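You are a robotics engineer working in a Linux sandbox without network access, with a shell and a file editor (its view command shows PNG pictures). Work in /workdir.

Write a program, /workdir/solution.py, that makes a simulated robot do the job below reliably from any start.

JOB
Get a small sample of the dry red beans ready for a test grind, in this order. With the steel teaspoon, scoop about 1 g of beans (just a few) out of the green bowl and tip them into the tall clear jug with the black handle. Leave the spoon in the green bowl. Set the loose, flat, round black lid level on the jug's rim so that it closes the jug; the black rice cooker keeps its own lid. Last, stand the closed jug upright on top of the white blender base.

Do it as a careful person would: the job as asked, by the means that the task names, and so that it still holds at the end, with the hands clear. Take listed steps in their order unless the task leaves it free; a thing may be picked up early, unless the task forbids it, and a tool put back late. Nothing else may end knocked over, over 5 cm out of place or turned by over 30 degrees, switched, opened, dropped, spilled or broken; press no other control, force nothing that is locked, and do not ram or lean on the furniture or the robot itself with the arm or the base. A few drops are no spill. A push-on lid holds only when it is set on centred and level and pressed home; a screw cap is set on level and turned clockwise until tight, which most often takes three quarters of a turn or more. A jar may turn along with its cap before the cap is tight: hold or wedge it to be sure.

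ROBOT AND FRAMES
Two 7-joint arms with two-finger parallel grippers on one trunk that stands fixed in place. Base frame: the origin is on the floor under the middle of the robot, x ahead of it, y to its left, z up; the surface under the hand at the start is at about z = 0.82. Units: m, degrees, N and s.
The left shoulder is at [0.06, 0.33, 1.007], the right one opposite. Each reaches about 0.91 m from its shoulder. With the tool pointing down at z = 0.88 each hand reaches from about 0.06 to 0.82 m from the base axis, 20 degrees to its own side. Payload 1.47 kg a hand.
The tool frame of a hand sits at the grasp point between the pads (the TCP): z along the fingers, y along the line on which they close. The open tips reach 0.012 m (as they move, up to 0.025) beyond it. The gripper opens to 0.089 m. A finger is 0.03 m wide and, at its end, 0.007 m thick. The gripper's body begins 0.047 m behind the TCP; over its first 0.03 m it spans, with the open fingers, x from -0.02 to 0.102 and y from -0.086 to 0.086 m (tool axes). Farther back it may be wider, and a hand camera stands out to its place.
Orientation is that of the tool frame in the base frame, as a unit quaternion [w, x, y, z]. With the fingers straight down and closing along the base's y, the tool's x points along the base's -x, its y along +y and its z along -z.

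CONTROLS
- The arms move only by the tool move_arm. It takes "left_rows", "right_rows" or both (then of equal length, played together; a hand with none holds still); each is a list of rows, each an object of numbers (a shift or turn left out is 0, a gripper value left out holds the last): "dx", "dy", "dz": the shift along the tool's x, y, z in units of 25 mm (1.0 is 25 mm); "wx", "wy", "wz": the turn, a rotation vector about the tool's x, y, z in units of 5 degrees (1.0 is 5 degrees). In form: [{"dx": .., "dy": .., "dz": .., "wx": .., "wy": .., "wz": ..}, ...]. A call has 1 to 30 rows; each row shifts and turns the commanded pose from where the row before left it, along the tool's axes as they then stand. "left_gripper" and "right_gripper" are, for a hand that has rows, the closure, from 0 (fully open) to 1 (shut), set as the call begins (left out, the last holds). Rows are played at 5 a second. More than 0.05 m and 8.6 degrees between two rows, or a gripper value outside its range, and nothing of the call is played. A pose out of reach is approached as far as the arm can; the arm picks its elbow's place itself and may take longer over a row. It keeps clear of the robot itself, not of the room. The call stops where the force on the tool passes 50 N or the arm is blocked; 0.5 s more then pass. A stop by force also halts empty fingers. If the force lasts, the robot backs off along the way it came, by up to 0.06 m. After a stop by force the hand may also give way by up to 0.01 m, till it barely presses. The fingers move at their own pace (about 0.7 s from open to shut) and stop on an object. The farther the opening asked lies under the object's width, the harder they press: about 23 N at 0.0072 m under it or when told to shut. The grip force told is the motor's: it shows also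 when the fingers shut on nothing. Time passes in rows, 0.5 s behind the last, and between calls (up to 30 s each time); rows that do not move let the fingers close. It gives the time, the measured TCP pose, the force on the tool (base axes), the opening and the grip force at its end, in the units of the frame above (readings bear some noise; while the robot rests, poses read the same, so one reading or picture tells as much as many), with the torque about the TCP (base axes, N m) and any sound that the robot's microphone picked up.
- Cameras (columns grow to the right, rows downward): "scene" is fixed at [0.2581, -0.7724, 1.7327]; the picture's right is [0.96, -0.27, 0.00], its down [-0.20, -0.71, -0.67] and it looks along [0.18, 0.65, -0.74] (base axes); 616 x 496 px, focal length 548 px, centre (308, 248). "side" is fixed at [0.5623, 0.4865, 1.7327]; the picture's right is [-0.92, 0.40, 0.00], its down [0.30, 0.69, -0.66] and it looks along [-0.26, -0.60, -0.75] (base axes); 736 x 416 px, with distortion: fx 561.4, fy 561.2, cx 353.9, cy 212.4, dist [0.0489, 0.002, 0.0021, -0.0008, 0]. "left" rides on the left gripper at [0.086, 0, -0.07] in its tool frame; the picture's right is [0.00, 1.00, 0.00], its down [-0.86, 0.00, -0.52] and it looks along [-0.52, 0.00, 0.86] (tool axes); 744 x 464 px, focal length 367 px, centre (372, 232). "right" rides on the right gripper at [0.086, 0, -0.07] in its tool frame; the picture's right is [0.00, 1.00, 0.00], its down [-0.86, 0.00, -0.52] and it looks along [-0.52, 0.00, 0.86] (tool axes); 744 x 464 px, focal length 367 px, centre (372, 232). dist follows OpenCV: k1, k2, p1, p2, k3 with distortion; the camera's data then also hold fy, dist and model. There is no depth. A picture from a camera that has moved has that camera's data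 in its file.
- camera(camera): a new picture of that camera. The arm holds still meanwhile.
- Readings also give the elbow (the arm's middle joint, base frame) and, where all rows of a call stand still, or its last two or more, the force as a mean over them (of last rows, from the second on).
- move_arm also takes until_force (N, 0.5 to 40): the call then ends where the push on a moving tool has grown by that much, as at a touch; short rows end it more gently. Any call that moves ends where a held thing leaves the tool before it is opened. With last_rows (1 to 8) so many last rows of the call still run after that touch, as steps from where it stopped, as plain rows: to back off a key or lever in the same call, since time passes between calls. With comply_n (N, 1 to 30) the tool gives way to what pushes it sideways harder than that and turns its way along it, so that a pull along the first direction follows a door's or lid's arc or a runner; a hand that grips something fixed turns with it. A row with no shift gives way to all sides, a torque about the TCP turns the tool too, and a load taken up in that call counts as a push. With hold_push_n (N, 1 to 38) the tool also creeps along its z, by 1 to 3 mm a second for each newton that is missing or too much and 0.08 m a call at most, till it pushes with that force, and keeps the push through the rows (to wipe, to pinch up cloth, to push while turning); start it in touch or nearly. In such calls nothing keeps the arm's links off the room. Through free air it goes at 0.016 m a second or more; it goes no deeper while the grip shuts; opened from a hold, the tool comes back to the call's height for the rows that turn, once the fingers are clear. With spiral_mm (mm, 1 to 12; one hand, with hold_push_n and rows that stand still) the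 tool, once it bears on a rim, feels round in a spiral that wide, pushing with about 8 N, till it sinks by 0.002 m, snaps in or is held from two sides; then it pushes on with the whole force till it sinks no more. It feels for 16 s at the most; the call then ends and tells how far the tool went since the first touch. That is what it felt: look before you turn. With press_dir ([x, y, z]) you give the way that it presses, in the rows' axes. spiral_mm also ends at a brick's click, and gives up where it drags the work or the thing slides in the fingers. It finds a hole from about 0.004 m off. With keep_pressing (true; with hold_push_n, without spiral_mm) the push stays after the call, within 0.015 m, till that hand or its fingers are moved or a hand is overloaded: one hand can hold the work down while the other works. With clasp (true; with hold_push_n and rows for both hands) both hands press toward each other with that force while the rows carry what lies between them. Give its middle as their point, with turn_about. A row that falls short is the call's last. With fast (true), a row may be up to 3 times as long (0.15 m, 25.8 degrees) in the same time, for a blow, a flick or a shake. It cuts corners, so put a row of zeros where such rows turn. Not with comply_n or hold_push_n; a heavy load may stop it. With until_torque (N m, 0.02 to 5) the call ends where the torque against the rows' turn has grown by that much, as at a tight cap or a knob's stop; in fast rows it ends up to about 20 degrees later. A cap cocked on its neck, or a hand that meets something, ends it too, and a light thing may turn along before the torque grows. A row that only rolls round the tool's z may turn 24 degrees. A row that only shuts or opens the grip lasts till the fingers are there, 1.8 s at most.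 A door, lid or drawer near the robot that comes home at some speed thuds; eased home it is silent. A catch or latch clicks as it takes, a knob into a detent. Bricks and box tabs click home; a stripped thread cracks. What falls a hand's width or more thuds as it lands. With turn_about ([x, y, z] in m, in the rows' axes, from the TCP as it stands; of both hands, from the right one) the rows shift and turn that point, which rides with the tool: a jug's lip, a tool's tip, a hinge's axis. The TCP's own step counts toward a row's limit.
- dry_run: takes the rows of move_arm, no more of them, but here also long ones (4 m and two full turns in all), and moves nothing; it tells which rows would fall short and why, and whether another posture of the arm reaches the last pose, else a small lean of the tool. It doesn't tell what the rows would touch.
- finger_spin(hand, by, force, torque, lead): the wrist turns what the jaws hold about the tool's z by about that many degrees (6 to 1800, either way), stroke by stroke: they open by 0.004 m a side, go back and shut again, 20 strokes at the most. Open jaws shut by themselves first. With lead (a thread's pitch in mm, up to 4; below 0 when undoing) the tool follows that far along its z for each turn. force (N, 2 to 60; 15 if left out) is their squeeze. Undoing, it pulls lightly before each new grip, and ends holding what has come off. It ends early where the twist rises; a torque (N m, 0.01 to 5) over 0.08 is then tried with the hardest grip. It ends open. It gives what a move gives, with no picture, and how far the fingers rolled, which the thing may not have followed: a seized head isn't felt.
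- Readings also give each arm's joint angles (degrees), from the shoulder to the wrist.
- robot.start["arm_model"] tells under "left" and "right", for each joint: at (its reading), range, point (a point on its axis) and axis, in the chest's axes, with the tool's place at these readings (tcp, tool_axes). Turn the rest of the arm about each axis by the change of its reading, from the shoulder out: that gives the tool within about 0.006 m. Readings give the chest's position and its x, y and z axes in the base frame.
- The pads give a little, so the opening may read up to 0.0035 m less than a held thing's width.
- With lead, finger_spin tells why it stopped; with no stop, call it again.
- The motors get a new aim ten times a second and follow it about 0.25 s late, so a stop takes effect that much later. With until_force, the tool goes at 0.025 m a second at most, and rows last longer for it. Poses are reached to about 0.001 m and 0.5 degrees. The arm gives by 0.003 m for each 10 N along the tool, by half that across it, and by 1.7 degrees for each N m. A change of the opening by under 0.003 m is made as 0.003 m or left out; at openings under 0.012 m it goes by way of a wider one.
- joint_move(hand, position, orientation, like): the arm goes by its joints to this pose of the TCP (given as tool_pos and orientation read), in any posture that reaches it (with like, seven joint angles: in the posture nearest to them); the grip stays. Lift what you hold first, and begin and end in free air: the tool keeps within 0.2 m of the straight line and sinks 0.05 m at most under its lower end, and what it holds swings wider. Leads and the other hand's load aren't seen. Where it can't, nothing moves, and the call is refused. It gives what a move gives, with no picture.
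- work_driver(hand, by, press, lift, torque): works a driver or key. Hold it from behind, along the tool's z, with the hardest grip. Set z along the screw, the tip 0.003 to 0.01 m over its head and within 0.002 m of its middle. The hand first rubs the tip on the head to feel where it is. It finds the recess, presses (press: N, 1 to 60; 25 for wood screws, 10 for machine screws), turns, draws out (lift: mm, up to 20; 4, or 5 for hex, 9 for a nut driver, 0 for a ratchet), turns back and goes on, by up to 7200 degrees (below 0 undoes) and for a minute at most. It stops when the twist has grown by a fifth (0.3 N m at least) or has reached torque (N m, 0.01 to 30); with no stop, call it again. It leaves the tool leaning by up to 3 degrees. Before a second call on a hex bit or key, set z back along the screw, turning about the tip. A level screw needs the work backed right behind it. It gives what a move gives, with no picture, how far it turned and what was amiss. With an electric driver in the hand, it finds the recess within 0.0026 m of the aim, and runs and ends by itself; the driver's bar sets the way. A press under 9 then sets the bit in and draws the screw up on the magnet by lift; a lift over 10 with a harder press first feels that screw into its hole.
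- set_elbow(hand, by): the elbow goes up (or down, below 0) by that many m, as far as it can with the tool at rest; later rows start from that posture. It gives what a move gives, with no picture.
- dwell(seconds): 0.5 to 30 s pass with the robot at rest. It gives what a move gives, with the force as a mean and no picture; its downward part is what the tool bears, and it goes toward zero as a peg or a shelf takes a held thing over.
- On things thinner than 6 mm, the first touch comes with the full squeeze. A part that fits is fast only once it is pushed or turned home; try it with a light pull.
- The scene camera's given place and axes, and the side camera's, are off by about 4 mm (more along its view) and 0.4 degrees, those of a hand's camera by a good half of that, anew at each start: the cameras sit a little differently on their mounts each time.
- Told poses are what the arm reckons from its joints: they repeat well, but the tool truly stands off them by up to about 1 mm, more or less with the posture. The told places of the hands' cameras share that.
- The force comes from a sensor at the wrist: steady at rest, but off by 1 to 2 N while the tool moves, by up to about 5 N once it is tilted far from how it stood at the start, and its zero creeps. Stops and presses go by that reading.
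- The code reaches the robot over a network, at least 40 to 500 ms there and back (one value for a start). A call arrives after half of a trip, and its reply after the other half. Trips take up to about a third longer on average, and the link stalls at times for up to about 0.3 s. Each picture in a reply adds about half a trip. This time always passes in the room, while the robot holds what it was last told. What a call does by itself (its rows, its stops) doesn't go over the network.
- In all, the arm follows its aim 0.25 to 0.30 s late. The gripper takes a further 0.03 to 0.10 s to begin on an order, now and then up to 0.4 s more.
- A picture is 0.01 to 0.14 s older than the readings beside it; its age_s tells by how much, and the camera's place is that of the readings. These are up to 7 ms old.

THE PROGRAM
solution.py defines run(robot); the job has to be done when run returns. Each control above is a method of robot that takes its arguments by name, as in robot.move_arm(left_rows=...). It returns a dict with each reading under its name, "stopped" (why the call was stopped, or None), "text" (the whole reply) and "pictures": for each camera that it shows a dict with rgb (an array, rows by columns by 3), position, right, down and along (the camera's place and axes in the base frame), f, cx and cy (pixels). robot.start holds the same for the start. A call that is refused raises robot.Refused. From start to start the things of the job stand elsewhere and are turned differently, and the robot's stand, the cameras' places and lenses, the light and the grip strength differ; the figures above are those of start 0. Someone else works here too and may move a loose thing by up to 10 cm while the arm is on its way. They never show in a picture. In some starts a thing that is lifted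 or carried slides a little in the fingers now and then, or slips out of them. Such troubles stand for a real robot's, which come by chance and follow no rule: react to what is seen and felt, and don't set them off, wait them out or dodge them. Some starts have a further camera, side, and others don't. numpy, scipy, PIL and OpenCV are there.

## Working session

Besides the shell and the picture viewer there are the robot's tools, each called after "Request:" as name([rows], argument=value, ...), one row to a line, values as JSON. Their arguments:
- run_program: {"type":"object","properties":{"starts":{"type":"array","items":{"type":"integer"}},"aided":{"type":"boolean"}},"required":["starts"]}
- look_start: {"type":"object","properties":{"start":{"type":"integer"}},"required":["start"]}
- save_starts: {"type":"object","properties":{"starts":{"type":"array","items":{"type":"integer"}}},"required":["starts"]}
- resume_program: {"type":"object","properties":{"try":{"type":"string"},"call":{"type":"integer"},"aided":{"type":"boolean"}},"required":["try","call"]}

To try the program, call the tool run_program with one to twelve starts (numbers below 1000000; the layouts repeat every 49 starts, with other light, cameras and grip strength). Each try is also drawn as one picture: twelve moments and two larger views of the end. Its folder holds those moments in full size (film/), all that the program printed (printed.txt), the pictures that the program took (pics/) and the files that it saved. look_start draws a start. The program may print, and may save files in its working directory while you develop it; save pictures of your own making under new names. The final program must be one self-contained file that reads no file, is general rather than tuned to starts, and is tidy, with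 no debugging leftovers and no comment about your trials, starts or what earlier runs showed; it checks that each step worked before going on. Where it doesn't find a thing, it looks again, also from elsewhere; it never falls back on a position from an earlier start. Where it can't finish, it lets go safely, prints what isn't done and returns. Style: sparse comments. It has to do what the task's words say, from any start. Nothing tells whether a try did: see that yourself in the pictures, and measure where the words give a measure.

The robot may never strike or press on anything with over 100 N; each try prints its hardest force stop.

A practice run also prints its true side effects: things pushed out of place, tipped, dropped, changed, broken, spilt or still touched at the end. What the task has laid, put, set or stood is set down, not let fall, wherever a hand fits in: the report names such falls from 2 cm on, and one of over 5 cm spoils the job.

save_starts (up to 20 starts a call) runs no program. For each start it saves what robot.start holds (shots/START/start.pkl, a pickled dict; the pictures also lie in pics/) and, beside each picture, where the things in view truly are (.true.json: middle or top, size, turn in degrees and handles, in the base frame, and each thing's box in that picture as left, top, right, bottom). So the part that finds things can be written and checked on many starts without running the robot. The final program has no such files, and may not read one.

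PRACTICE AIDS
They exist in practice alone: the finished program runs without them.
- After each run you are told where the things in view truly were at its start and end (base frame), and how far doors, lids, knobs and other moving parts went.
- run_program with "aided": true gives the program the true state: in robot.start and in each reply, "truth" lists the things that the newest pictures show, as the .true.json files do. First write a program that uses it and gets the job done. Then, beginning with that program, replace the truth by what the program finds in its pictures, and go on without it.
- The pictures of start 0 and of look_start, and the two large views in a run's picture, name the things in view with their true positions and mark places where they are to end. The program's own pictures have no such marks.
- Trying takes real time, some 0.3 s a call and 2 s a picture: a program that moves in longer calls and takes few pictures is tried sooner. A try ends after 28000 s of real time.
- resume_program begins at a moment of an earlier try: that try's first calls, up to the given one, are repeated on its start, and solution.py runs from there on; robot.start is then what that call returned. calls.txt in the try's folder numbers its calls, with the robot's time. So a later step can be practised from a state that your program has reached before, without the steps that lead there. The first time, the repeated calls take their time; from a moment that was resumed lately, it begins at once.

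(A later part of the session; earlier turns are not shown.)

```bash
cd /workdir && cat src/d_see.py src/e_find.py
```

```text
# ---------------------------------------------------------------- pictures

def ramp(value, zero, one):
    return np.clip((value - zero) / (one - zero), 0, 1)


def box(xs, ys, zs):
    return np.array([[x, y, z] for x in xs for y in ys for z in zs])


def finger_boxes(opening):
    tip, y = finger_tip(opening), opening / 2
    knuckle = box((-0.016, 0.016), (y + 0.002, y + 0.022), (tip - 0.06, tip - 0.038))
    one = [box((-0.015, 0.015), (y, y + 0.007), (tip - 0.045, tip)), box((-0.01, 0.01), (y, y + 0.0135), (tip - 0.05, tip - 0.008)),
           np.r_[knuckle, box((-0.014, 0.014), (0.01, 0.054 + 0.39 * opening), (-0.05, -0.045))]]
    return [corners * [1, side, 1] for corners in one for side in (-1, 1)]


class Picture:
    """A hand camera's picture as maps of colour classes; what the fingers hide or the picture misses reads as NaN."""

    def __init__(self, data, opening, offset=np.zeros(3), balls=None):
        self.axes = Rotation.from_matrix(np.array([data["right"], data["down"], data["along"]]).T).as_matrix()
        tool = self.axes @ CAMERA_AXES.T
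        self.tool = np.array(data["position"]) - tool @ CAMERA_AT, tool
        self.correct(offset)
        self.f, self.centre = data["f"], np.array([data["cx"], data["cy"]]) - 0.5
        self.opening, self.balls = opening, balls or {}
        rgb = cv2.GaussianBlur(np.asarray(data["rgb"], np.float32), (0, 0), 0.7)
        hidden = np.zeros(rgb.shape[:2], np.uint8)
        for corners in finger_boxes(opening):
            cv2.fillConvexPoly(hidden, cv2.convexHull(self.pixels(self.tool[0] + corners @ tool.T).astype(np.int32)), 1)
        hidden = cv2.dilate(hidden, np.ones((5, 5), np.uint8)) > 0
        self.maps = self.classes(rgb)
        unmasked = {"finger": 1 - ramp(self.maps["light"], 0.3, 0.9), "bare": self.maps["rgb"].copy()}
        for image in self.maps.values():
            image[hidden] = np.nan
        self.maps.update(unmasked)

    def correct(self, offset):
        self.offset, self.eye = offset, self.tool[0] + self.tool[1] @ (CAMERA_AT + offset)

    @staticmethod
    def classes(rgb):
        r, g, b = np.moveaxis(rgb, 2, 0)
        warm, yellow = (r - g) / (r + g + 12), (g - b) / (g + b + 12)
        wood = (warm > 0.15) & (yellow > 0.05)
        scale = float(np.clip(np.median(r[wood]), 85, 200)) if wood.mean() > 0.05 else 120.0
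        light, chroma = rgb.max(2) / scale, np.maximum(np.abs(warm), 0.7 * np.abs(yellow))
        grey = ramp(chroma, 0.19, 0.08)
        pale = (b + 0.5 * g) / scale
        return {"rgb": rgb / scale, "light": light, "grey": grey, "pale": pale, "wood": wood.astype(np.float32),
                "lines": ramp(cv2.morphologyEx(pale, cv2.MORPH_TOPHAT, np.ones((7, 7))), 0.03, 0.15),
                "black": ramp(np.ptp(rgb, axis=2) / scale, 0.22, 0.11) * ramp(light, 1.0, 0.6),
                "slate": ramp(chroma, 0.17, 0.07) * ramp(light, 1.1, 0.7),
                "white": ramp(chroma, 0.13, 0.07) * ramp(light, 0.55, 0.85),
                "green": ramp((g - np.maximum(r, b)) / (g + 20), 0.03, 0.13),
                "yellow": ramp(yellow - 1.4 * warm, 0.0, 0.12) * ramp(warm, -0.05, 0.0) * ramp(yellow, 0.1, 0.2),
                "blue": ramp((b - r) / (b + r + 20), 0.08, 0.2) * ramp((b - g) / (b + g + 20), 0, 0.05),
                "red": ramp(warm, 0.36, 0.44) * ramp(light, 0.4, 0.6)}

    def pixels(self, points):
        c = (points - self.eye) @ self.axes
        return np.where(c[..., 2:] > 0.005, self.centre + self.f * c[..., :2] / np.maximum(c[..., 2:], 0.005), -9e3).clip(-9e3, 9e3)

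    def read(self, name, points):
        image = self.maps[name]
        where = self.pixels(points).astype(np.float32).reshape(len(points), -1, 2)
        values = cv2.remap(image, where, None, cv2.INTER_LINEAR, borderValue=(np.nan,) * 4)
        return values.reshape(points.shape[:-1] + image.shape[2:])

    def edges(self, kind, points, normals, reach):
        """For each point: how far along its normal the edge of that kind lies, and how clear it is (NaN: out of sight)."""
        pixel = (np.linalg.norm(points - self.eye, axis=1) / self.f)[:, None]
        spread = np.linspace(-1, 1, 41)
        offsets = spread * (reach + 1.5 * pixel)
        look = lambda name, shift: self.read(name, points[:, None] + (offsets + shift)[..., None] * normals[:, None])
        if kind == "ridge":
            wide = 0.0022 + 1.5 * pixel
            clear = response = (look("pale", 0) - np.maximum(look("pale", -wide), look("pale", wide))) / 0.12
        else:
            colours = "bare" if kind == "finger" else "rgb"
            jump = np.abs(look(colours, -pixel) - look(colours, pixel)).sum(2)
            clear = ramp(jump, 0.03, 0.15) * (3 * jump if kind == "any" else 1.5 * (look(kind, -2.2 * pixel) - look(kind, 2.2 * pixel)))
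            response = np.clip(clear, 0, 0.7) * np.sqrt(jump)
        response = np.nan_to_num(response).clip(0) * (1 - 0.4 * spread ** 2)
        rows, best = np.arange(len(points)), response.argmax(1)
        near = np.abs(offsets - offsets[rows, best, None]) <= np.maximum(1.2 * pixel, 0.06 * reach)
        weight = near * (response - 0.6 * response.max(1, keepdims=True)).clip(0) + 1e-9
        found = np.nan_to_num(clear[rows, best]).clip(0, 1)
        return (weight * offsets).sum(1) / weight.sum(1), np.where(np.isnan(clear[:, 20]), np.nan, found)


# ---------------------------------------------------------------- shapes: edges to expect, in a thing's own frame

def along_curve(points, tangents, eye):
    normals = np.cross(points - eye, tangents)
    return points, normals / np.linalg.norm(normals, axis=-1, keepdims=True)


def outline(profile, eye, count=60):
    """Silhouette of a round body given by rings of (radius, height)."""
    out = heading(np.arange(count) * 360.0 / count)
    radius, height = np.array(profile).T
    ring = np.argmax((radius - (out @ eye)[:, None]) / np.maximum(eye[2] - height, 1e-4), 1)
    return along_curve(radius[ring, None] * out + height[ring, None] * UP, np.cross(UP, out), eye)


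def resampled(corners, count):
    corners = np.array(corners, float)
    length = np.r_[0, np.cumsum(np.linalg.norm(np.diff(corners, axis=0), axis=1))]
    points = np.stack([np.interp(np.linspace(0, length[-1], count + 1), length, c) for c in corners.T], 1)
    steps = np.diff(points, axis=0)
    return points[:-1] + steps / 2, steps / np.linalg.norm(steps, axis=1, keepdims=True)


def handle_edges(eye):
    middle, tangents = resampled([(r, 0, z) for r, z in HANDLE_LINE], 30)
    rays = (middle - eye) / np.linalg.norm(middle - eye, axis=1, keepdims=True)
    middle, across = along_curve(middle, tangents, eye)
    use = np.abs(np.sum(rays * tangents, 1)) < 0.95
    normals = np.r_[across[use], -across[use]]
    return np.tile(middle[use], (2, 1)) + HANDLE_BAR * normals, normals


def spoon_edges(eye):
    x, half, z = np.array(SPOON_SHAPE).T
    points, normals = along_curve(*resampled(np.r_[np.c_[x, -half, z], np.c_[x, half, z][::-1], [[x[0], -half[0], z[0]]]], 110), eye)
    return [("grey", points + 0.00025 * normals, normals)]


def finger_edges(opening, eye):
    tip, y = finger_tip(opening), opening / 2
    lines = [[(0.016, y + 0.007, tip - 0.03), (0.016, y + 0.007, tip - 0.004)], [(0.0153, y + 0.006, tip - 0.001), (0.0153, y + 0.003, tip - 0.001)],
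             [(0.012, y, tip - 0.0004), (-0.01, y, tip - 0.0004)], [(-0.014, y, tip - 0.004), (-0.014, y, tip - 0.03)]]
    points, tangents = map(np.concatenate, zip(*[resampled(line, count) for line, count in zip(lines, (12, 5, 12, 12))]))
    mirror = np.array([1, -1, 1])
    return [("finger", *along_curve(np.r_[points, points * mirror], np.r_[tangents, -tangents * mirror], eye))]


def jug_edges(eye, closed=False, handle=True):
    points, normals = outline([COLLAR], eye, 36)
    near = points[:, :2] @ unit(eye[:2]) > COLLAR[0] * ((0.1 if closed else 0.5) + 0.04 / np.hypot(*eye[:2]))
    edges = [("black", points[near], normals[near])] if near.any() else []
    if closed:
        edges += [("slate", *outline([(r, z + LID_SEAT) for r, z in LID_SHAPE], eye))]
    else:
        edges += [("ridge", *outline([RIM], eye, 72)), ("any", *outline([CONE], eye, 24))]
    return edges + [("black", *handle_edges(eye))] * handle


EDGES = {"bowl": lambda eye: [("green", *outline(BOWL_SHAPE, eye))],
         "lid": lambda eye: [("slate", *outline(LID_SHAPE, eye))],
         "base": lambda eye: [("white", *outline(BASE_SHAPE, eye, 48)), ("black", *outline([DRIVE], eye, 24))],
         "spoon": spoon_edges, "jug": jug_edges, "closed jug": lambda eye: jug_edges(eye, True),
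         "cooker": lambda eye: [("black", *outline(COOKER_SHAPE, eye))],
         **{colour: lambda eye, c=colour: [(c, *outline([(MUG_R - 0.002, 0.003), (MUG_R, MUG_H)], eye, 40))] for colour in MUGS}}


def screened(points, eye, posts, balls):
    """Which points the eye cannot see for upright cylinders or balls."""
    rays, hit = (eye - points)[:, None], np.zeros(len(points), bool)
    if len(posts):
        posts = np.asarray(posts)
        away = posts[:, :2] - points[:, None, :2]
        low, high = ((posts[:, k] - points[:, 2:]) / np.maximum(rays[..., 2], 1e-6) for k in (3, 4))
        t = np.sum(away * rays[..., :2], 2) / (np.sum(rays[..., :2] ** 2, 2) + 1e-9)
        t = np.minimum(np.maximum(t, low.clip(0)), high.clip(0, 1))
        hit |= ((np.linalg.norm(away - t[..., None] * rays[..., :2], axis=2) < posts[:, 2]) & (high > 0) & (low < 1)).any(1)
    if len(balls):
        away = balls[:, :3] - points[:, None]
        t = (np.sum(away * rays, 2) / np.sum(rays ** 2, 2)).clip(0, 1)
        hit |= (np.linalg.norm(away - t[..., None] * rays, axis=2) < balls[:, 3]).any(1)
    return hit


def fit(edges, pose, pictures, freedom, reaches, screens=None, pivot=np.zeros(3)):
    """Move a shape onto its edges in pictures. Freedom: how far it may shift, and turn about the pivot, in its own axes.

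    Returns the pose, the share of its edges in sight that were found, and the share in sight.
    """
    (p, r), freedom, moved = pose, np.array(freedom, float), np.zeros(6)
    for reach in reaches:
        rows = []
        for picture in pictures:
            for kind, points, normals in edges(r.T @ (picture.eye - p)):
                world = p + points @ r.T
                miss, clear = picture.edges(kind, world, normals @ r.T, reach)
                if screens:
                    clear[screened(world, picture.eye, *screens(picture))] = np.nan
                noise = 0.0003 + 0.0035 * np.linalg.norm(world - picture.eye, axis=1)
                rows.append(np.c_[normals, np.cross(points - pivot, normals), miss, clear, noise])
        rows = np.concatenate(rows)
        in_sight = ~np.isnan(rows[:, 7])
        if in_sight.sum() < 8:
            return (p, r), 0.0, 0.0
        slope, (miss, clear, noise), step = rows[in_sight, :6] * freedom, rows[in_sight, 6:].T, np.zeros(6)
        for scale in (1.0, 0.5, 0.25, 0.25):
            weight = 0.2 * clear / (1 + ((miss - slope @ step) / (scale * reach + 0.5 * noise)) ** 2) ** 2 / noise ** 2
            step = np.linalg.solve(slope.T * weight @ slope + np.eye(6), slope.T * weight @ miss - moved)
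        moved += step
        twist = Rotation.from_rotvec((freedom * step)[3:]).as_matrix()
        p, r = compose((p, r), ((freedom * step)[:3] + pivot - twist @ pivot, twist))
    found = (clear > 0.3) & (np.abs(miss - slope @ step) < 0.0004 + noise)
    return (p, r), float(found.mean()), float(in_sight.mean())


def camera_offset(picture):
    """How far a hand's camera sits off its told place, as the fingers in its picture tell, and how well they do."""
    (p, r), found, _ = fit(lambda eye: finger_edges(picture.opening, eye), picture.tool, [picture],
                           (0.003, 0.003, 0.003, 0, 0, 0), (0.006, 0.003, 0.0015, 0.0005, 0.0003))
    return picture.offset + r.T @ (picture.tool[0] - p), found


def level_grid(xs, ys, height):
    return np.stack(np.meshgrid(xs, ys, [height], indexing="ij"), -1)[:, :, 0]


def beans_in_spoon(picture, spoon):
    """Count what has a bean's colour and outline; the beans' images in the steel are a deeper red and shapeless."""
    cell = 0.0004
    plane = level_grid(np.arange(0.016, 0.08, cell), np.arange(-0.02, 0.02, cell), 0.006)
    rgb = np.nan_to_num(picture.read("rgb", spoon[0] + plane @ spoon[1].T))
    x, half, _ = np.array(SPOON_SHAPE).T
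    inside = np.interp(plane[..., 0], x, half, right=0) - np.abs(plane[..., 1])
    rgb = rgb / (np.percentile(rgb[inside > 0, 1], 90) + 0.01)
    r, g, b = np.moveaxis(rgb, 2, 0)
    warm, hue = (r - g) / (r + g + 0.03), (g - b) / (np.abs(r - b) + 0.02)
    coloured = (ramp(warm, 0.1, 0.22) * ramp(warm, 0.7, 0.55) * ramp(g, 0.06, 0.12) * ramp(hue, 0.42, 0.3)).astype(np.float32)
    slopes = np.stack(np.gradient(np.log(rgb + 0.06), axis=(0, 1)), -1)
    rims = {a: cv2.dilate(ramp(np.abs(slopes @ heading(a)[:2]).sum(2), 0.1, 0.45), np.ones((2, 2))) for a in range(0, 180, 15)}
    span = level_grid(*[np.arange(-16, 17) * cell] * 2, 0)[..., :2]
    around = heading(np.arange(0, 360, 15))[:, :2]
    shapes, outlined = [], []
    for yaw in rims:
        axes = attitude(yaw)[:2, :2]
        shapes.append((np.linalg.norm(span @ axes / BEAN * 2, axis=2) < 1).astype(np.float32))
        spots, normals = np.round((around * BEAN / 2) @ axes.T / cell).astype(int), (around / BEAN) @ axes.T
        outlined.append(np.mean([np.roll(rims[round(bearing(n) / 15) % 12 * 15], -spot, (0, 1)) for spot, n in zip(spots, normals)], 0))
    outlined = np.array(outlined) * ramp(inside, 0.0005, 0.0045)
    BEANMAP(coloured, rgb * 1.6)  #DEV
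    for count in range(12):
        score = np.array([cv2.filter2D(coloured, -1, shape / shape.sum()) for shape in shapes]).clip(0) * outlined
        which, row, column = np.unravel_index(score.argmax(), score.shape)
        BEANMAP(score.max(), (which, row, column))  #DEV
        if score.max() < 0.56:
            break
        middle = np.zeros_like(coloured)
        middle[row, column] = 1
        coloured[cv2.filter2D(middle, -1, shapes[which]) > 0.5] = -0.5
    return count


def beans_show_in_jug(picture, jug):
    """Whether there is red round the cone on the jug's floor, as seen from above."""
    plane = level_grid(*[np.arange(-0.05, 0.05, 0.0005)] * 2, 0.028)
    r, g, b = np.moveaxis(np.nan_to_num(picture.read("rgb", jug + plane)), 2, 0)
    red = ((r - g) / (r + g + 0.05) > 0.12) & (g - b < 0.35 * (r - b)) & (np.linalg.norm(plane[..., :2], axis=2) < 0.047)
    BEANMAP(red, np.stack([r, g, b], 2))  #DEV
    return red.sum() * 0.0005 ** 2 > 0.2 * BEAN.prod()


# ---------------------------------------------------------------- finding things

CELL = 0.0025
GRID = level_grid(np.arange(0.1, 1.05, CELL), np.arange(-0.65, 0.6, CELL), TABLE)


def stencil(inside, around):
    return (inside / inside.sum() - around / max(around.sum(), 1)).astype(np.float32)


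def round_stencil(inner, outer, margin):
    span = np.arange(-60, 61) * CELL
    r = np.hypot(span, span[:, None])
    inside = (r >= inner) & (r <= outer)
    return stencil(inside, ~inside & (r >= inner - margin) & (r <= outer + margin))


def spoon_stencil(yaw):
    along, across, _ = np.moveaxis(level_grid(*[np.arange(-34, 35) * CELL] * 2, 0) @ attitude(yaw), 2, 0)
    x, half, _ = np.array(SPOON_SHAPE).T
    beyond = np.maximum(np.abs(across) - np.interp(along, x, half), np.abs(along) - x[-1])
    return stencil((beyond < 0) / np.interp(along, x, half + 0.004), (beyond > 0.003) & (beyond < 0.01))


def marks(name):
    """What gives a thing away from afar: (class, height, stencil) for each turn that it may have."""
    if name == "spoon":
        return {yaw: [("grey", 0.007, spoon_stencil(yaw))] for yaw in range(0, 360, 8)}
    return {0: {"bowl": [("green", 0.05, round_stencil(0, BOWL_R, 0.02))],
                "lid": [("slate", 0.02, round_stencil(0, LID_R, 0.015))],
                "base": [("white", 0.09, round_stencil(0, 0.075, 0.04)), ("white", 0.012, round_stencil(0, BASE_R, 0.02)),
                         ("black", BASE_H, round_stencil(0, DRIVE[0], 0.015))],
                "jug": [("lines", JUG_H, round_stencil(RIM[0] - 0.002, RIM[0] + 0.002, 0.006)), ("grey", CONE[1], round_stencil(0, 0.04, 0.04))],
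                "closed jug": [("slate", LID_SEAT + 0.02, round_stencil(0, LID_R, 0.015))],
                "cooker": [("black", 0.17, round_stencil(0, COOKER_R, 0.03)), ("black", 0.03, round_stencil(0, COOKER_R - 0.01, 0.03))],
                }.get(name) or [(name, 0.09, round_stencil(0, MUG_R, 0.02)), (name, 0.01, round_stencil(0, MUG_R, 0.02))]}


def likely_places(name, picture, height, near=None, count=4):
    laid, scores, turns = {}, [], marks(name)
    for signs in turns.values():
        for kind, level, _ in signs:
            if (kind, level) not in laid:
                view = np.nan_to_num(picture.read(kind, GRID + (height + level) * UP))
                laid[kind, level] = cv2.morphologyEx(view, cv2.MORPH_TOPHAT, np.ones((15, 15))) if name == "spoon" else view
        scores.append(sum(cv2.filter2D(laid[kind, level], -1, kernel) for kind, level, kernel in signs))
    score, yaws = np.max(scores, 0), np.array(list(turns))[np.argmax(scores, 0)]
    if near is not None:
        score[np.linalg.norm(GRID[..., :2] - near[:2], axis=2) > 0.15] = 0
    for _ in range(count):
        cell = np.unravel_index(score.argmax(), score.shape)
        if score[cell] < 0.15:
            break
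        yield GRID[cell] + height * UP, attitude(yaws[cell])
        score[np.linalg.norm(GRID - GRID[cell], axis=2) < 0.025] = 0


def handle_turn(kind, line, p, picture):
    """The turn at which a handle, a line of (radius, height), shows best against what is beside it."""
    yaws = np.arange(0.0, 360.0, 3.0)
    radius, _, height = resampled([(r, 0, z) for r, z in line], 16)[0].T
    points = p + radius[:, None] * heading(yaws)[:, None] + height[:, None] * UP
    aside = 0.013 * along_curve(points, np.gradient(points, axis=1), picture.eye)[1]
    on, one, other = (picture.read(kind, points + k * aside) for k in (0, 1, -1))
    return attitude(yaws[np.argmax(np.nan_to_num(on - 0.4 * (one + other)).mean(1))])


def posts_of(name, pose):
    (x, y, z), out = pose[0], pose[1][:, 0]
    rings = {"spoon": [(d, 0.012, 0, 0.014) for d in (-0.055, -0.02, 0.02, 0.05)],
             "bowl": [(0, BOWL_R, 0, BOWL_H)],
             "lid": [(0, LID_R, 0, 0.022), (0, KNOB_R, 0, LID_H)],
             "base": [(0, BASE_R, 0, BASE_H), (0, 0.12, 0.05, 0.115)],
             "cooker": [(0, COOKER_R + 0.03, 0, COOKER_H), (0, 0.06, 0, 0.25)],
             "jug": JUG_POSTS,
             "closed jug": JUG_POSTS + [(0, LID_R, JUG_H, JUG_H + 0.01), (0, KNOB_R, JUG_H, LID_SEAT + LID_H)],
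             }.get(name, [(0, MUG_R + 0.002, 0, MUG_H), (0.05, 0.011, 0.015, 0.085), (0.068, 0.011, 0.025, 0.08)])
    return [[x + d * out[0], y + d * out[1], radius, z + bottom, z + top] for d, radius, bottom, top in rings]


class Counter:
    """Where the things stand, how surely that is known, and which of them were not where they were last seen."""

    HANDLES = {"jug": ("black", HANDLE_LINE), "closed jug": ("black", HANDLE_LINE), **{c: (c, MUG_HANDLE) for c in MUGS}}
    ENOUGH = {"base": 0.5, "jug": 0.5, "closed jug": 0.55, "cooker": 0.25}

    def __init__(self):
        self.poses, self.doubt, self.extra = {}, {}, {}
        self.missing, self.sighted = set(), set()
        self.wall = 0.78

    def posts(self):
        return {name: posts_of(name, pose) for name, pose in self.poses.items()} | self.extra

    def room_at(self, point, leaving_out=()):
        posts = [p for name, posts in self.posts().items() if name not in leaving_out for p in posts]
        return float(post_gap(point[None], np.zeros(1), posts))

    def expect(self, name, p, yaw, doubt):
        self.poses[name], self.doubt[name] = (p, attitude(yaw)), doubt

    def forget(self, name):
        self.missing.discard(name)
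        return self.poses.pop(name, None)

    def screens(self, name, picture):
        posts = [p for other, posts in self.posts().items() if other not in (name, "spoon") for p in posts]
        return posts, np.concatenate([np.zeros((0, 4))] + [b for other, b in picture.balls.items() if other != name])

    def refit(self, name, pose, picture, reaches=(0.012, 0.007, 0.004, 0.002, 0.001)):
        freedom = 0.03, 0.03, 0, 0, 0, 0.3 if name in ("spoon", "jug", "closed jug") else 0
        pose, found, in_sight = fit(EDGES[name], pose, [picture], freedom, reaches, functools.partial(self.screens, name))
        return pose, found * (found >= self.ENOUGH.get(name, 0.65)), in_sight

    def search(self, name, picture, near=None):
        best = None, 0.0, 0.0
        for p, r in likely_places(name, picture, 0.0 if near is None else near[2] - TABLE, near):
            for reaches in ((0.025, 0.015, 0.008), (0.008, 0.004, 0.003, 0.002, 0.001))[name == "spoon":]:
                if name in self.HANDLES:
                    r = handle_turn(*self.HANDLES[name], p, picture)
                (p, r), found, in_sight = self.refit(name, (p, r), picture, reaches)
            if in_sight > (0.6 if name == "spoon" else 0.4) and found * min(in_sight, 0.8) > best[1] * min(best[2], 0.8):
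                best = (p, r), found, in_sight
        return best

    def vacated(self, name, picture):
        """Whether bare wood shows where the thing was."""
        p, r = self.poses[name]
        inset = 0.002 if name == "spoon" else 0.007
        edges = EDGES[name](r.T @ (picture.eye - p))
        inside = p + np.concatenate([points - inset * normals for kind, points, normals in edges if kind != "ridge"]) @ r.T
        wood = picture.read("wood", inside)[~screened(inside, picture.eye, *self.screens(name, picture))]
        return np.nansum(wood) > max(0.45 * np.isfinite(wood).sum(), 0.2 * len(inside))

    def note(self, name, picture, pose, found, in_sight):
        ray = picture.eye - pose[0]
        doubt = 0.0004 + 0.005 * (ray @ ray) / max(ray[2], 0.1) / np.sqrt(found * in_sight)
        self.sighted.add(name)
        if name in self.poses and name not in self.missing and doubt > 1.2 * self.doubt[name]:
            old = self.poses[name]
            if np.linalg.norm(pose[0] - old[0]) + 0.0005 * angle_between(pose[1], old[1]) < 1.3 * (doubt + self.doubt[name]):
                return
        NOTE(name, self.poses.get(name), pose, found, in_sight, doubt)  #DEV
        self.poses[name], self.doubt[name] = pose, doubt
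        self.missing.discard(name)

    def measure_wall(self, pictures):
        """How far ahead the wooden top meets the wall that carries the cupboard."""
        wood = np.max([np.nan_to_num(picture.read("wood", GRID)) for picture in pictures], 0).sum(1) * CELL
        rows = np.flatnonzero(wood > 0.2)
        if len(rows):
            self.wall = max(self.wall, GRID[rows[-1], 0, 0])

    def discover(self, name, pictures):
        finds = [(picture, *self.search(name, picture)) for picture in pictures]
        best = max(finds, key=lambda f: f[2] ** 2 * min(f[3], 0.8))
        if best[2]:
            self.note(name, *best)

    def update(self, picture):
        for name in [n for n in self.poses if n != "cooker"]:
            pose, found, in_sight = self.refit(name, self.poses[name], picture)
            if found and in_sight > 0.3:
                if name not in MUGS:
                    self.note(name, picture, pose, found, in_sight)
            elif in_sight > 0.3 or name in self.missing:
                vacated = self.vacated(name, picture)
                find = self.search(name, picture, self.poses[name][0]) if vacated or in_sight > 0.45 or name in self.missing else (None, 0)
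                if find[1]:
                    self.note(name, picture, *find)
                elif vacated and name not in MUGS:
                    SAY('   missing', name, round(in_sight, 2))  #DEV
                    self.missing.add(name)
```

```bash
cd /workdir && cat src/f_rig.py && sed -n 1,330p src/g_job.py
```

```text
# ---------------------------------------------------------------- the robot

def ring_of_balls(radius, height, size, count):
    return [[*(radius * out[:2]), height, size] for out in heading(np.arange(count) * 360.0 / count)]


LOADS = {"spoon": [(0.057, 0, 0.007, 0.011), (0.041, 0, 0.008, 0.014), (0.02, 0, 0.011, 0.005), (-0.03, 0, 0.005, 0.006), (-0.062, 0, 0.003, 0.006)],
         "lid": ring_of_balls(0.061, 0.013, 0.013, 20) + ring_of_balls(0.037, 0.016, 0.016, 10),
         "closed jug": ring_of_balls(0.038, 0.013, 0.013, 10) + [(0, 0, 0.06, 0.056), (0, 0, 0.11, 0.064), (0, 0, 0.16, 0.07)]
         + ring_of_balls(0.058, JUG_H, 0.017, 14)}
WIDTHS = {"spoon": (0.0045, 0.0095), "lid": (0.046, 0.056), "closed jug": (0.012, 0.028)}
JAWS = {"spoon": 0.02, "lid": 0.075, "closed jug": 0.032}


def other(hand):
    return HANDS[hand == "left"]


class Rig:
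    """The robot's controls, its last readings and what it knows of the counter."""

    def __init__(self, robot):
        self.robot, self.state = robot, robot.start
        chest = np.array(robot.start["chest position"])
        self.chains = {hand: Chain(robot.start["arm_model"][hand], chest) for hand in HANDS}
        self.counter = Counter()
        self.offsets = {hand: np.zeros(3) for hand in HANDS}
        self.parked = {}
        self.holder = self.held = self.in_hand = None
        self.keep_level, self.empty_force = False, np.zeros(3)

    def call(self, control, **arguments):
        try:
            reply = getattr(self.robot, control)(**arguments)
        except self.robot.Refused as why:
            raise Trouble(f"{control} was refused ({why})") from None
        if "left_tool_pos" in reply:
            self.state = reply
        LOG(self, control, arguments, reply)  #DEV
        return reply

    def pose(self, hand):
        w, x, y, z = self.state[hand + "_orientation"]
        return np.array(self.state[hand + "_tool_pos"]), Rotation.from_quat([x, y, z, w]).as_matrix()

    def joints(self, hand):
        return np.radians(self.state[hand + "_joint angles"])

    def opening(self, hand):
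        return self.state[hand + "_gripper_width"]

    def arm_balls(self, hand, q):
        centres, radii, tcp, rot = self.chains[hand].balls(q[None])
        return np.r_[np.c_[centres[0], radii], moved_balls((tcp[0], rot[0]), hand_balls(self.opening(hand)))]

    def picture(self, hand, data=None):
        balls = {"arm": self.arm_balls(other(hand), self.joints(other(hand)))}
        if self.held:
            balls[self.held] = moved_balls(self.held_pose(), LOADS[self.held])
        data = data or self.call("camera", camera=hand)["pictures"][hand]
        return Picture(data, self.opening(hand), self.offsets[hand], balls)

    def look(self, hand):
        """Bring the counter up to date from both hands' cameras; returns this hand's picture."""
        picture = self.picture(hand)
        self.counter.update(picture)
        self.counter.update(self.picture(other(hand)))
        return picture

    def held_pose(self):
        return compose(self.pose(self.holder), self.in_hand)

    def holding(self):
        least, most = WIDTHS[self.held]
        return least < self.opening(self.holder) < most

    def planner(self, hand, touch=(), opening=None, load=None, ahead=False):
        """Load is a thing's name and pose in the hand; ahead reckons with the other arm as parked."""
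        if load is None and hand == self.holder:
            load = self.held, self.in_hand
        balls = moved_balls(load[1], LOADS[load[0]]) if load else np.zeros((0, 4))
        rest = self.arm_balls(other(hand), self.parked[other(hand)] if ahead else self.joints(other(hand)))
        return Planner(self.chains[hand], self.counter, rest, self.opening(hand) if opening is None else opening, balls, touch)

    def move(self, hand, poses, step=0.04, degrees=8.0, **options):
        """Follow poses by rows; returns why it stopped, if it did."""
        poses = subdivide([self.pose(hand)] + list(poses), step, degrees)
        rows = []
        for (p0, r0), (p1, r1) in zip(poses, poses[1:]):
            values = np.r_[r0.T @ (p1 - p0) / 0.025, Rotation.from_matrix(r0.T @ r1).as_rotvec(degrees=True) / 5]
            rows.append(dict(zip(("dx", "dy", "dz", "wx", "wy", "wz"), values.tolist())))
        for part in np.array_split(np.arange(len(rows)), (len(rows) + 29) // 30):
            stopped = self.call("move_arm", **{hand + "_rows": [rows[i] for i in part]}, **options)["stopped"]
            (p, r), goal = self.pose(hand), poses[part[-1] + 1]
            if stopped or np.linalg.norm(p - goal[0]) > 0.012 or angle_between(r, goal[1]) > 4:
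                return stopped or "out of reach"
        return None

    def go(self, hand, *poses, **options):
        stopped = self.move(hand, poses, **options)
        if stopped:
            raise Trouble(f"the {hand} hand did not get where it should ({stopped})")

    def creep(self, hand, *poses):
        self.go(hand, *poses, step=0.01, degrees=4, until_force=4)

    def touch(self, hand, shift, force, step=0.002):
        """Move straight until something is felt; returns whether it was."""
        p, r = self.pose(hand)
        return bool(self.move(hand, [(p + shift, r)], step=step, until_force=force))

    def grip(self, hand, opening):
        closure = float(np.clip(1 - opening / 0.089, 0, 1))
        self.call("move_arm", **{hand + "_rows": [{"dx": 0.0}], hand + "_gripper": closure})
        return self.opening(hand)

    def feel(self, hand):
        """The steady force on the tool."""
        return np.array(self.call("dwell", seconds=0.6)[hand + "_mean force"])

    def swing(self, hand, q):
        """Go by the joints toward a posture; returns False if the robot will not."""
        tcp, rot = self.chains[hand].forward(q[None])[:2]
        x, y, z, w = Rotation.from_matrix(rot[0]).as_quat().tolist()
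        try:
            reply = self.call("joint_move", hand=hand, position=tcp[0].tolist(), orientation=[w, x, y, z], like=np.degrees(q).tolist())
        except Trouble:
            SAY('   refused', np.degrees(q).round())  #DEV
            return False
        if reply["stopped"]:
            raise Trouble(f"the {hand} arm was stopped ({reply['stopped']})")
        return True

    def travel(self, hand, legs):
        """Bring the hand through free air to the first pose of the legs, in a posture from which it can follow them."""
        first, refused = legs[0][1][0], []
        for _ in range(8):
            free, now = self.planner(hand), self.joints(hand)
            goal, score = best_posture(legs, now)
            if score <= 0:
                raise Trouble(f"the {hand} arm finds no clear posture")
            direct = [self.pose(hand), first]
            if free.hand_clearance(direct) >= min(0.03, free.hand_clearance(direct[:1]), free.hand_clearance(direct[1:])) - 0.002:
                there, worst = free.follow(now[None], direct)
                if worst[0] >= min(0.5, score - 0.1, free.arm_score(now[None])[0] - 0.05) and follow_legs(legs, there)[0] >= min(0.5, 0.7 * score):
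                    return self.go(hand, first, step=0.048, degrees=8.4)
            way = None if hand == self.holder and self.keep_level else free.route(now, goal, refused)
            if way is None:
                raise Trouble(f"the {hand} arm finds no clear way")
            for q in way:
                if not self.swing(hand, q):
                    refused.append(q)
                    break
                refused = []
                if np.abs(self.joints(hand) - q).max() > 0.25:
                    break
            else:
                if follow_legs(legs, self.joints(hand)[None])[0] >= min(0.3, 0.5 * score):
                    return
        raise Trouble(f"the {hand} arm did not take the posture asked")

    def withdraw(self, hand):
        """Lift the hand out from among the things, by the freest way."""
        p, r = self.pose(hand)
        planner, now = self.planner(hand, ("table",)), self.joints(hand)[None]
        if p[2] > SAFE_HEIGHT - 0.015 and planner.hand_clearance([(p, r)]) > 0.02:
            return
        asides = [0.02 * UP, -0.04 * r[:, 2], -0.09 * r[:, 2]] + [0.05 * out + 0.02 * UP for out in heading(np.arange(0, 360, 45))]
        ways = [[(q, r), (np.r_[q[:2], max(SAFE_HEIGHT, q[2] + 0.01)], r)] for q in p + np.array(asides)]

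        def freedom(way):
            poses = subdivide([(p, r)] + way, 0.01, 8)
            gaps = planner.hand_gap(np.array([q for q, _ in poses]), np.array([r] * len(poses)))
            return np.minimum(gaps - 0.015, 0).sum() + 0.1 * min(planner.follow(now, [(p, r)] + way)[1][0], 0.3)

        self.go(hand, *max(ways, key=freedom), step=0.015, until_force=8)

    def park(self, hand, watched=None):
        """Wait at the side, watching a point or else the middle of the counter."""
        side = 1 if hand == "left" else -1
        pose = viewpoint(np.array([0.224, 0.567 * side, 1.27]), np.array([0.422, 0.194 * side, TABLE]) if watched is None else watched)
        p, r = self.pose(hand)
        if np.linalg.norm(p - pose[0]) > 0.02 or angle_between(r, pose[1]) > 8:
            self.withdraw(hand)
            self.travel(hand, [(self.planner(hand), [pose])])
        if watched is None:
            self.parked[hand] = self.joints(hand)


# ---------------------------------------------------------------- ways of the hand and of what it holds

STROKE = [(-0.012, 0.02), (0.0, 0.0065), (0.02, 0.0065), (0.033, 0.0075), (0.04, 0.015), (0.044, 0.024), (0.046, 0.035), (0.046, 0.05), (0.045, 0.085)]
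YAWS = range(-180, 180, 30)
TIPPINGS = [(yaw, *angles) for yaw in YAWS for angles in ((35, 85), (35, -85), (72, 0))]


def spoon_descent(spoon, lean, slant, along=0.002, around=0):
    """The way down to just over the grip on the handle; the camera is on the side of the spoon's bowl unless turned around."""
    p, r = spoon
    yaw = bearing(r[:, 0]) + around
    tool = pointing(yaw, lean)
    grip = p + along * r[:, 0] + 0.015 * np.sin(np.radians(lean)) * UP - 0.025 * tool[:, 2]
    back = -np.tan(np.radians(slant)) * heading(yaw)
    return [(grip + h * UP + min(h - 0.005, 0.065) * back, tool) for h in (SAFE_HEIGHT - grip[2], 0.15, 0.07, 0.005)]


def spoon_at(centre, yaw, ahead, height, pitch=None):
    """The spoon with its tip ahead of a centre; without a pitch, as flat as the bowl's rim lets it."""
    if pitch is None:
        run, rise = ahead + 0.066, BOWL_H - height
        pitch = max(0.0, np.degrees(np.arctan2(rise, run) + np.arcsin(0.009 / np.hypot(rise, run))))
    r = attitude(yaw, pitch)
    return at(centre, height) + ahead * heading(yaw) - r @ SPOON_TIP, r


def into_bowl(bowl, yaw):
    return [spoon_at(bowl, yaw, -0.012, height, 46) for height in (0.22, 0.15, 0.08)]


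def scoop(bowl, yaw):
    """Through the beans and up the wall; then tilted back, so that beans at the tip roll into the hollow."""
    return [spoon_at(bowl, yaw, *point) for point in STROKE] + [spoon_at(bowl, yaw, 0.04, 0.115, pitch) for pitch in (-22, -8)]


def spoon_over(centre, height, *angles):
    r = attitude(*angles)
    return at(centre, height) - r @ SPOON_HOLLOW, r


def tipping(centre, rim, yaw, pitch, roll):
    """From level over a vessel to tipped out in its mouth, and back."""
    low = rim + 0.025 * abs(np.sin(np.radians(roll)))
    level = spoon_over(centre, max(rim, BOWL_H) + 0.05, yaw, -8, 0)
    return [level, spoon_over(centre, max(rim, BOWL_H) + 0.025, yaw, 0.3 * pitch, 0.3 * roll), spoon_over(centre, low + 0.005, yaw, pitch, roll), level]


def laying(bowl, yaw):
    return [spoon_at(bowl, yaw, -0.008, 0.02, 46), spoon_at(bowl, yaw, 0.005, 0.008, 45), spoon_at(bowl, yaw, 0.03, 0.008, 33)]


def lid_descent(lid, yaw, lean):
    tool = pointing(yaw, lean)
    slope = np.sin(np.radians(lean))
    grip = lid[0] + (0.0275 + 0.015 * abs(slope)) * UP + 0.015 * slope * heading(yaw) - 0.0205 * tool[:, 2]
    return [(grip + h * UP, tool) for h in (SAFE_HEIGHT - grip[2], 0.13, 0.05, 0.0)]


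def jug_descent(jug, side, swing, dip):
    """The way to the handle's upright bar: from the side, so that the pads bear the jug's weight without letting it swing."""
    p, r = jug
    tool = pointing(bearing(r[:, 0]) + side * (90 + swing), 90 - dip)
    grip = p + r @ HANDLE_GRIP - 0.004 * tool[:, 2], tool
    far = backed(grip, 0.1)
    return [raised(far, max(SAFE_HEIGHT + 0.02 - far[0][2], 0.02)), far, backed(grip, 0.055), grip]


def carrying(start, goal, height, turned):
    """A thing lifted from where it is and brought level over a place, its foot at that height."""
    yaw = bearing(start[1][:, 0])
    return [start, (at(start[0], height), attitude(yaw)), (at(goal, height), attitude(yaw + turned))]


def gripping(in_hand, poses):
    """The tool's poses that put a held thing in these poses."""
    return [compose(pose, inverse(in_hand)) for pose in poses]


# ---------------------------------------------------------------- finding, taking and putting down

class Hands(Rig):
    """What all steps of the job share."""

    def __init__(self, robot):
        super().__init__(robot)
        self.setbacks = 0
        self.views = []
        self.chance = np.random.default_rng(0)
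        self.first_pictures = [self.picture(hand, robot.start["pictures"][hand]) for hand in HANDS]
        self.counter.measure_wall(self.first_pictures)

    def where(self, name):
        return self.counter.poses[name]

    def choose(self, options, rate, what, least=0.0):
        """The best option; after setbacks they are shuffled a little, so that a bad one is not chosen for ever."""
        shuffle = 0.07 * max(self.setbacks - 1, 0)
        return best_of([(penalty + shuffle * self.chance.random(), option) for penalty, option in options], rate, what, least)

    def rate(self, hand, legs):
        return best_posture(legs, self.joints(hand))[1]

    def rate_from_here(self, hand, legs):
        room = min(planner.hand_clearance(poses) for planner, poses in legs) / 0.015
        return room if room <= 0 else min(room, follow_legs(legs, self.joints(hand)[None])[0])

    def survey(self):
        for hand in HANDS:
            self.park(hand)
        pictures = [self.picture(hand) for hand in HANDS]
        for hand, *both in zip(HANDS, self.first_pictures, pictures):
            offsets, found = zip(*map(camera_offset, both))
            self.offsets[hand] = np.average(offsets, 0, np.array(found) ** 4 + 1e-9) * (max(found) > 0.5)
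            for picture in both:
                picture.correct(self.offsets[hand])
        for name in ("bowl", "jug", "lid", "base", "cooker", *MUGS, "spoon"):
            self.counter.discover(name, self.first_pictures + pictures)
        self.counter.missing |= {"bowl", "jug", "lid", "base", "spoon"} - self.counter.poses.keys()
        for picture in pictures:
            self.counter.update(picture)
        self.find_missing()

    def look_at(self, target):
        """A closer look with a free hand, from a side not tried lately."""
        eye = lambda yaw, away: at(target + away * heading(yaw), 0.47)
        legs = lambda hand, *side: [(self.planner(hand, ahead=not self.held), [viewpoint(eye(*side), target)])]
        stale = lambda spot: sum(max(0.0, 0.5 - 2 * np.linalg.norm(spot - old)) for old in self.views[-5:])
        options = [(stale(eye(yaw, away)) + abs(away - 0.2) + 0.3 * np.linalg.norm(eye(yaw, away) - self.pose(hand)[0]), (hand, yaw, away))
                   for hand in HANDS if hand != self.holder for yaw in YAWS for away in (0.1, 0.2, 0.32)]
        hand, *side = self.choose(options, lambda hand, *side: self.rate(hand, legs(hand, *side)), "look closer", 0.4)
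        self.views.append(eye(*side))
        if not self.held:
            self.park(other(hand))
        self.withdraw(hand)
        self.travel(hand, legs(hand, *side))
        picture = self.picture(hand)
        self.counter.update(picture)
        return picture

    def find_missing(self):
        """Look from one place after another until all is found again."""
        counter = self.counter
        around = [at((counter.wall - back, y), 0) for back, y in ((0.45, 0.15), (0.45, -0.15), (0.25, 0.0), (0.35, 0.35), (0.35, -0.35))]
        for attempt in range(10):
            if not counter.missing:
                return
            name = min(counter.missing)
            if attempt < 2:
                picture = self.picture(HANDS[attempt])
                counter.update(picture)
            else:
                picture = self.look_at(self.where(name)[0] if name in counter.poses and attempt < 5 else around[attempt % 5])
            for name in sorted(counter.missing):
                counter.discover(name, [picture])
        if counter.missing:
            raise Trouble("cannot find the " + " and the ".join(sorted(counter.missing)))

    def check_way(self, hand, name, was, poses, touch):
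        """Look, and make sure that the thing aimed at is still about where it was and that the way is clear."""
        picture = self.look(hand)
        now = self.where(name)
        if self.counter.missing:
            raise Trouble(f"the {min(self.counter.missing)} is not where it was")
        if np.linalg.norm(now[0] - was[0]) > 0.02 or (name in ("spoon", "closed jug") and angle_between(now[1], was[1]) > 10):
            raise Trouble(f"the {name} has moved")
        if self.planner(hand, touch).hand_clearance(poses()) < -0.003:
            raise Trouble("something stands in the way")
        return picture

    def confirm(self, name):
        if name not in self.counter.sighted:
            self.counter.missing.add(name)
            raise Trouble(f"the {name} does not show")

    def close_in(self, hand, name, way, touch):
        """Follow a way toward a thing stage by stage, aiming anew after each look."""
        was = self.where(name)
        for stage in range(1, len(way())):
            if stage < 3:
                self.counter.sighted.clear()
            self.check_way(hand, name, was, lambda: [self.pose(hand)] + way()[stage:], touch)
            if stage == len(way()) - 1:
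                self.confirm(name)
            self.creep(hand, way()[stage])

    def take_hold(self, hand, name):
        """Shut the fingers on a thing; returns the picture of it in the hand."""
        self.grip(hand, 0)
        picture = self.picture(hand)
        self.holder, self.held, self.in_hand = hand, name, compose(inverse(picture.tool), self.counter.forget(name))
        self.check_hold()
        return picture

    def check_hold(self):
        if not self.holding():
            raise Trouble(f"the {self.held} is not in the fingers as it should be")

    def let_go(self):
        hand, name, pose = self.holder, self.held, self.held_pose()
        self.holder = self.held = None
        self.keep_level = False
        self.grip(hand, JAWS[name] + 0.004 * (name != "lid"))
        return pose

    def bring(self, poses, **options):
        self.go(self.holder, *gripping(self.in_hand, poses), **options)

    def see_held(self, pictures):
        """Measure how the thing sits in the fingers."""
        self.check_hold()
        freedom, reaches, pivot, enough = {
            "spoon": ((0.004, 0.001, 0.001, 0.2, 0.15, 0.03), (0.006, 0.003, 0.0015, 0.0008, 0.0005), SPOON_GRIP, 0.5),
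            "lid": ((0.004, 0.004, 0.002, 0.03, 0.03, 0), (0.008, 0.004, 0.002, 0.001), LID_H * UP, 0.5),
            "closed jug": ((0.002, 0.002, 0.005, 0.08, 0.1, 0.1), (0.02, 0.012, 0.007, 0.004, 0.002, 0.001), HANDLE_GRIP, 0.4)}[self.held]
        tool = pictures[0].tool
        screens = functools.partial(self.counter.screens, self.held) if len(pictures) > 1 else None
        pose, found, in_sight = fit(EDGES[self.held], compose(tool, self.in_hand), pictures, freedom, reaches, screens, pivot)
        HELD(self, pose, found, in_sight)  #DEV
        if found > enough:
            self.in_hand = compose(inverse(tool), pose)
        return found > enough

    def lower(self, force):
        """Lower what is held, giving way sideways, until what is under it pushes back with that force."""
        hand = self.holder
        free = self.feel(hand)
        self.touch(hand, -0.04 * UP, 2)
        for _ in range(25):
            push = self.feel(hand) - free
            self.check_hold()
            if push[2] > force:
                return
            p, r = self.pose(hand)
            self.go(hand, (p + np.r_[np.clip(0.0003 * push[:2], -0.002, 0.002), -0.001], r))
        raise Trouble(f"the {self.held} met nothing to stand on")

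    def release(self):
        """Open the fingers, give way to the thing if it leans on one, and back out; returns its pose."""
        hand, name = self.holder, self.held
        pose = self.let_go()
        if name == "closed jug":
            for _ in range(6):
                p, r = self.pose(hand)
                push = r[:, 1] @ self.feel(hand) - self.empty_force[1]
                SAY('   push', round(push, 1))  #DEV
                if abs(push) < 1.2:
                    break
                self.go(hand, (p + 0.003 * np.sign(push) * r[:, 1], r))
        self.go(hand, backed(self.pose(hand), 0.08 if name == "closed jug" else 0.05), step=0.01)
        return pose

    def put_aside(self, suits=lambda pose: AMPLE):
        """Set what is held down on a free part of the counter that suits."""
        hand, name, now = self.holder, self.held, self.held_pose()
        size = 0.05 if name == "spoon" else 0.09
        spots = [at(now[0], 0)] + [at((self.counter.wall - back, y), 0) for back in (0.57, 0.52, 0.45, 0.35) for y in np.arange(-0.3, 0.35, 0.05)]
        way = lambda p, turned: carrying(now, p, max(now[0][2] - TABLE, 0.2), turned) + carrying(now, p, 0.012, turned)[2:]
        legs = lambda *how: [(self.planner(hand, ("table",), JAWS[name]), gripping(self.in_hand, way(*how)))]
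        options = [(0.3 * np.linalg.norm(p - now[0]) + 3 * max(size + 0.07 - room, 0) + abs(turned) / 2000, (p, turned))
                   for p in spots if (room := self.counter.room_at(p + 0.02 * UP)) > size for turned in range(-135, 136, 45)]

        def rate(p, turned):
            score = self.rate_from_here(hand, legs(p, turned))
            return score if score <= 0 else min(score, suits((p, way(p, turned)[-1][1])))

        p, turned = self.choose(options, rate, f"put the {name} down")
        poses = way(p, turned)
        self.bring(poses[1:3], step=0.02, degrees=5)
        self.look(hand)
        if legs(p, turned)[0][0].hand_clearance(gripping(self.in_hand, poses[2:])) < 0:
            raise Trouble("something stands in the way")
        self.creep(hand, *gripping(self.in_hand, poses[3:]))
        self.lower(12 if name == "closed jug" else 1.5)
        pose = self.release()
        self.counter.expect(name, at(pose[0], 0), bearing(pose[1][:, 0]), 0.02)
        self.withdraw(hand)
        self.look(hand)


# ---------------------------------------------------------------- the job

class Job(Hands):

    WANTED = 4  # beans of about 0.27 g

    def __init__(self, robot):
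        super().__init__(robot)
        self.beans = 0
        self.strokes = []

    # ------------------------------------------------------------ beans

    def fetch_beans(self):
        while self.beans < self.WANTED - (len(self.strokes) >= 12 and not self.keep_level):
            if len(self.strokes) >= 40:
                raise Trouble("the spoon does not take up the right number of beans")
            if not self.held:
                self.take_spoon()
            if not self.keep_level:
                self.take_stroke()
            count = self.count_beans() if tilt(self.held_pose()) < 20 else np.inf
            if count > self.WANTED - self.beans + (len(self.strokes) >= 20):
                self.tip_back()
            elif count:
                self.deliver(count)
            else:
                self.keep_level = False
                self.withdraw(self.holder)
            self.setbacks = 0
        if self.held and not beans_show_in_jug(self.peer_into_jug(), self.where("jug")[0]):
            self.beans //= 2  # some may lie hidden under the cone
            raise Trouble("no beans show in the jug")

    def spoon_leg(self, hand, in_hand, touch, poses):
        return [(self.planner(hand, touch, 0.007, ("spoon", in_hand), True), gripping(in_hand, poses))]

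    def stroke_leg(self, hand, in_hand, yaw):
        bowl = self.where("bowl")[0]
        return self.spoon_leg(hand, in_hand, ("bowl", "table"), into_bowl(bowl, yaw) + scoop(bowl, yaw))

    def delivery_legs(self, hand, in_hand, start, tip):
        way = tipping(self.where("jug")[0], JUG_H, *tip)
        lifted = raised(start, max(way[0][0][2] - start[0][2], 0.001))
        return self.spoon_leg(hand, in_hand, (), [start, lifted, way[0]]) + self.spoon_leg(hand, in_hand, ("jug",), way)

    def plan_stroke(self, hand, in_hand):
        """The heading and legs of a stroke, if may be through beans that the last ones left alone, from which the jug can be reached."""
        bowl, jug = self.where("bowl")[0], self.where("jug")[0]
        now = bearing((self.pose(hand)[1] @ in_hand[1])[:, 0]) if self.strokes else 0.0
        worn = lambda yaw: sum(0.3 * 0.6 ** k for k, old in enumerate(self.strokes[::-1]) if yaw == old)
```

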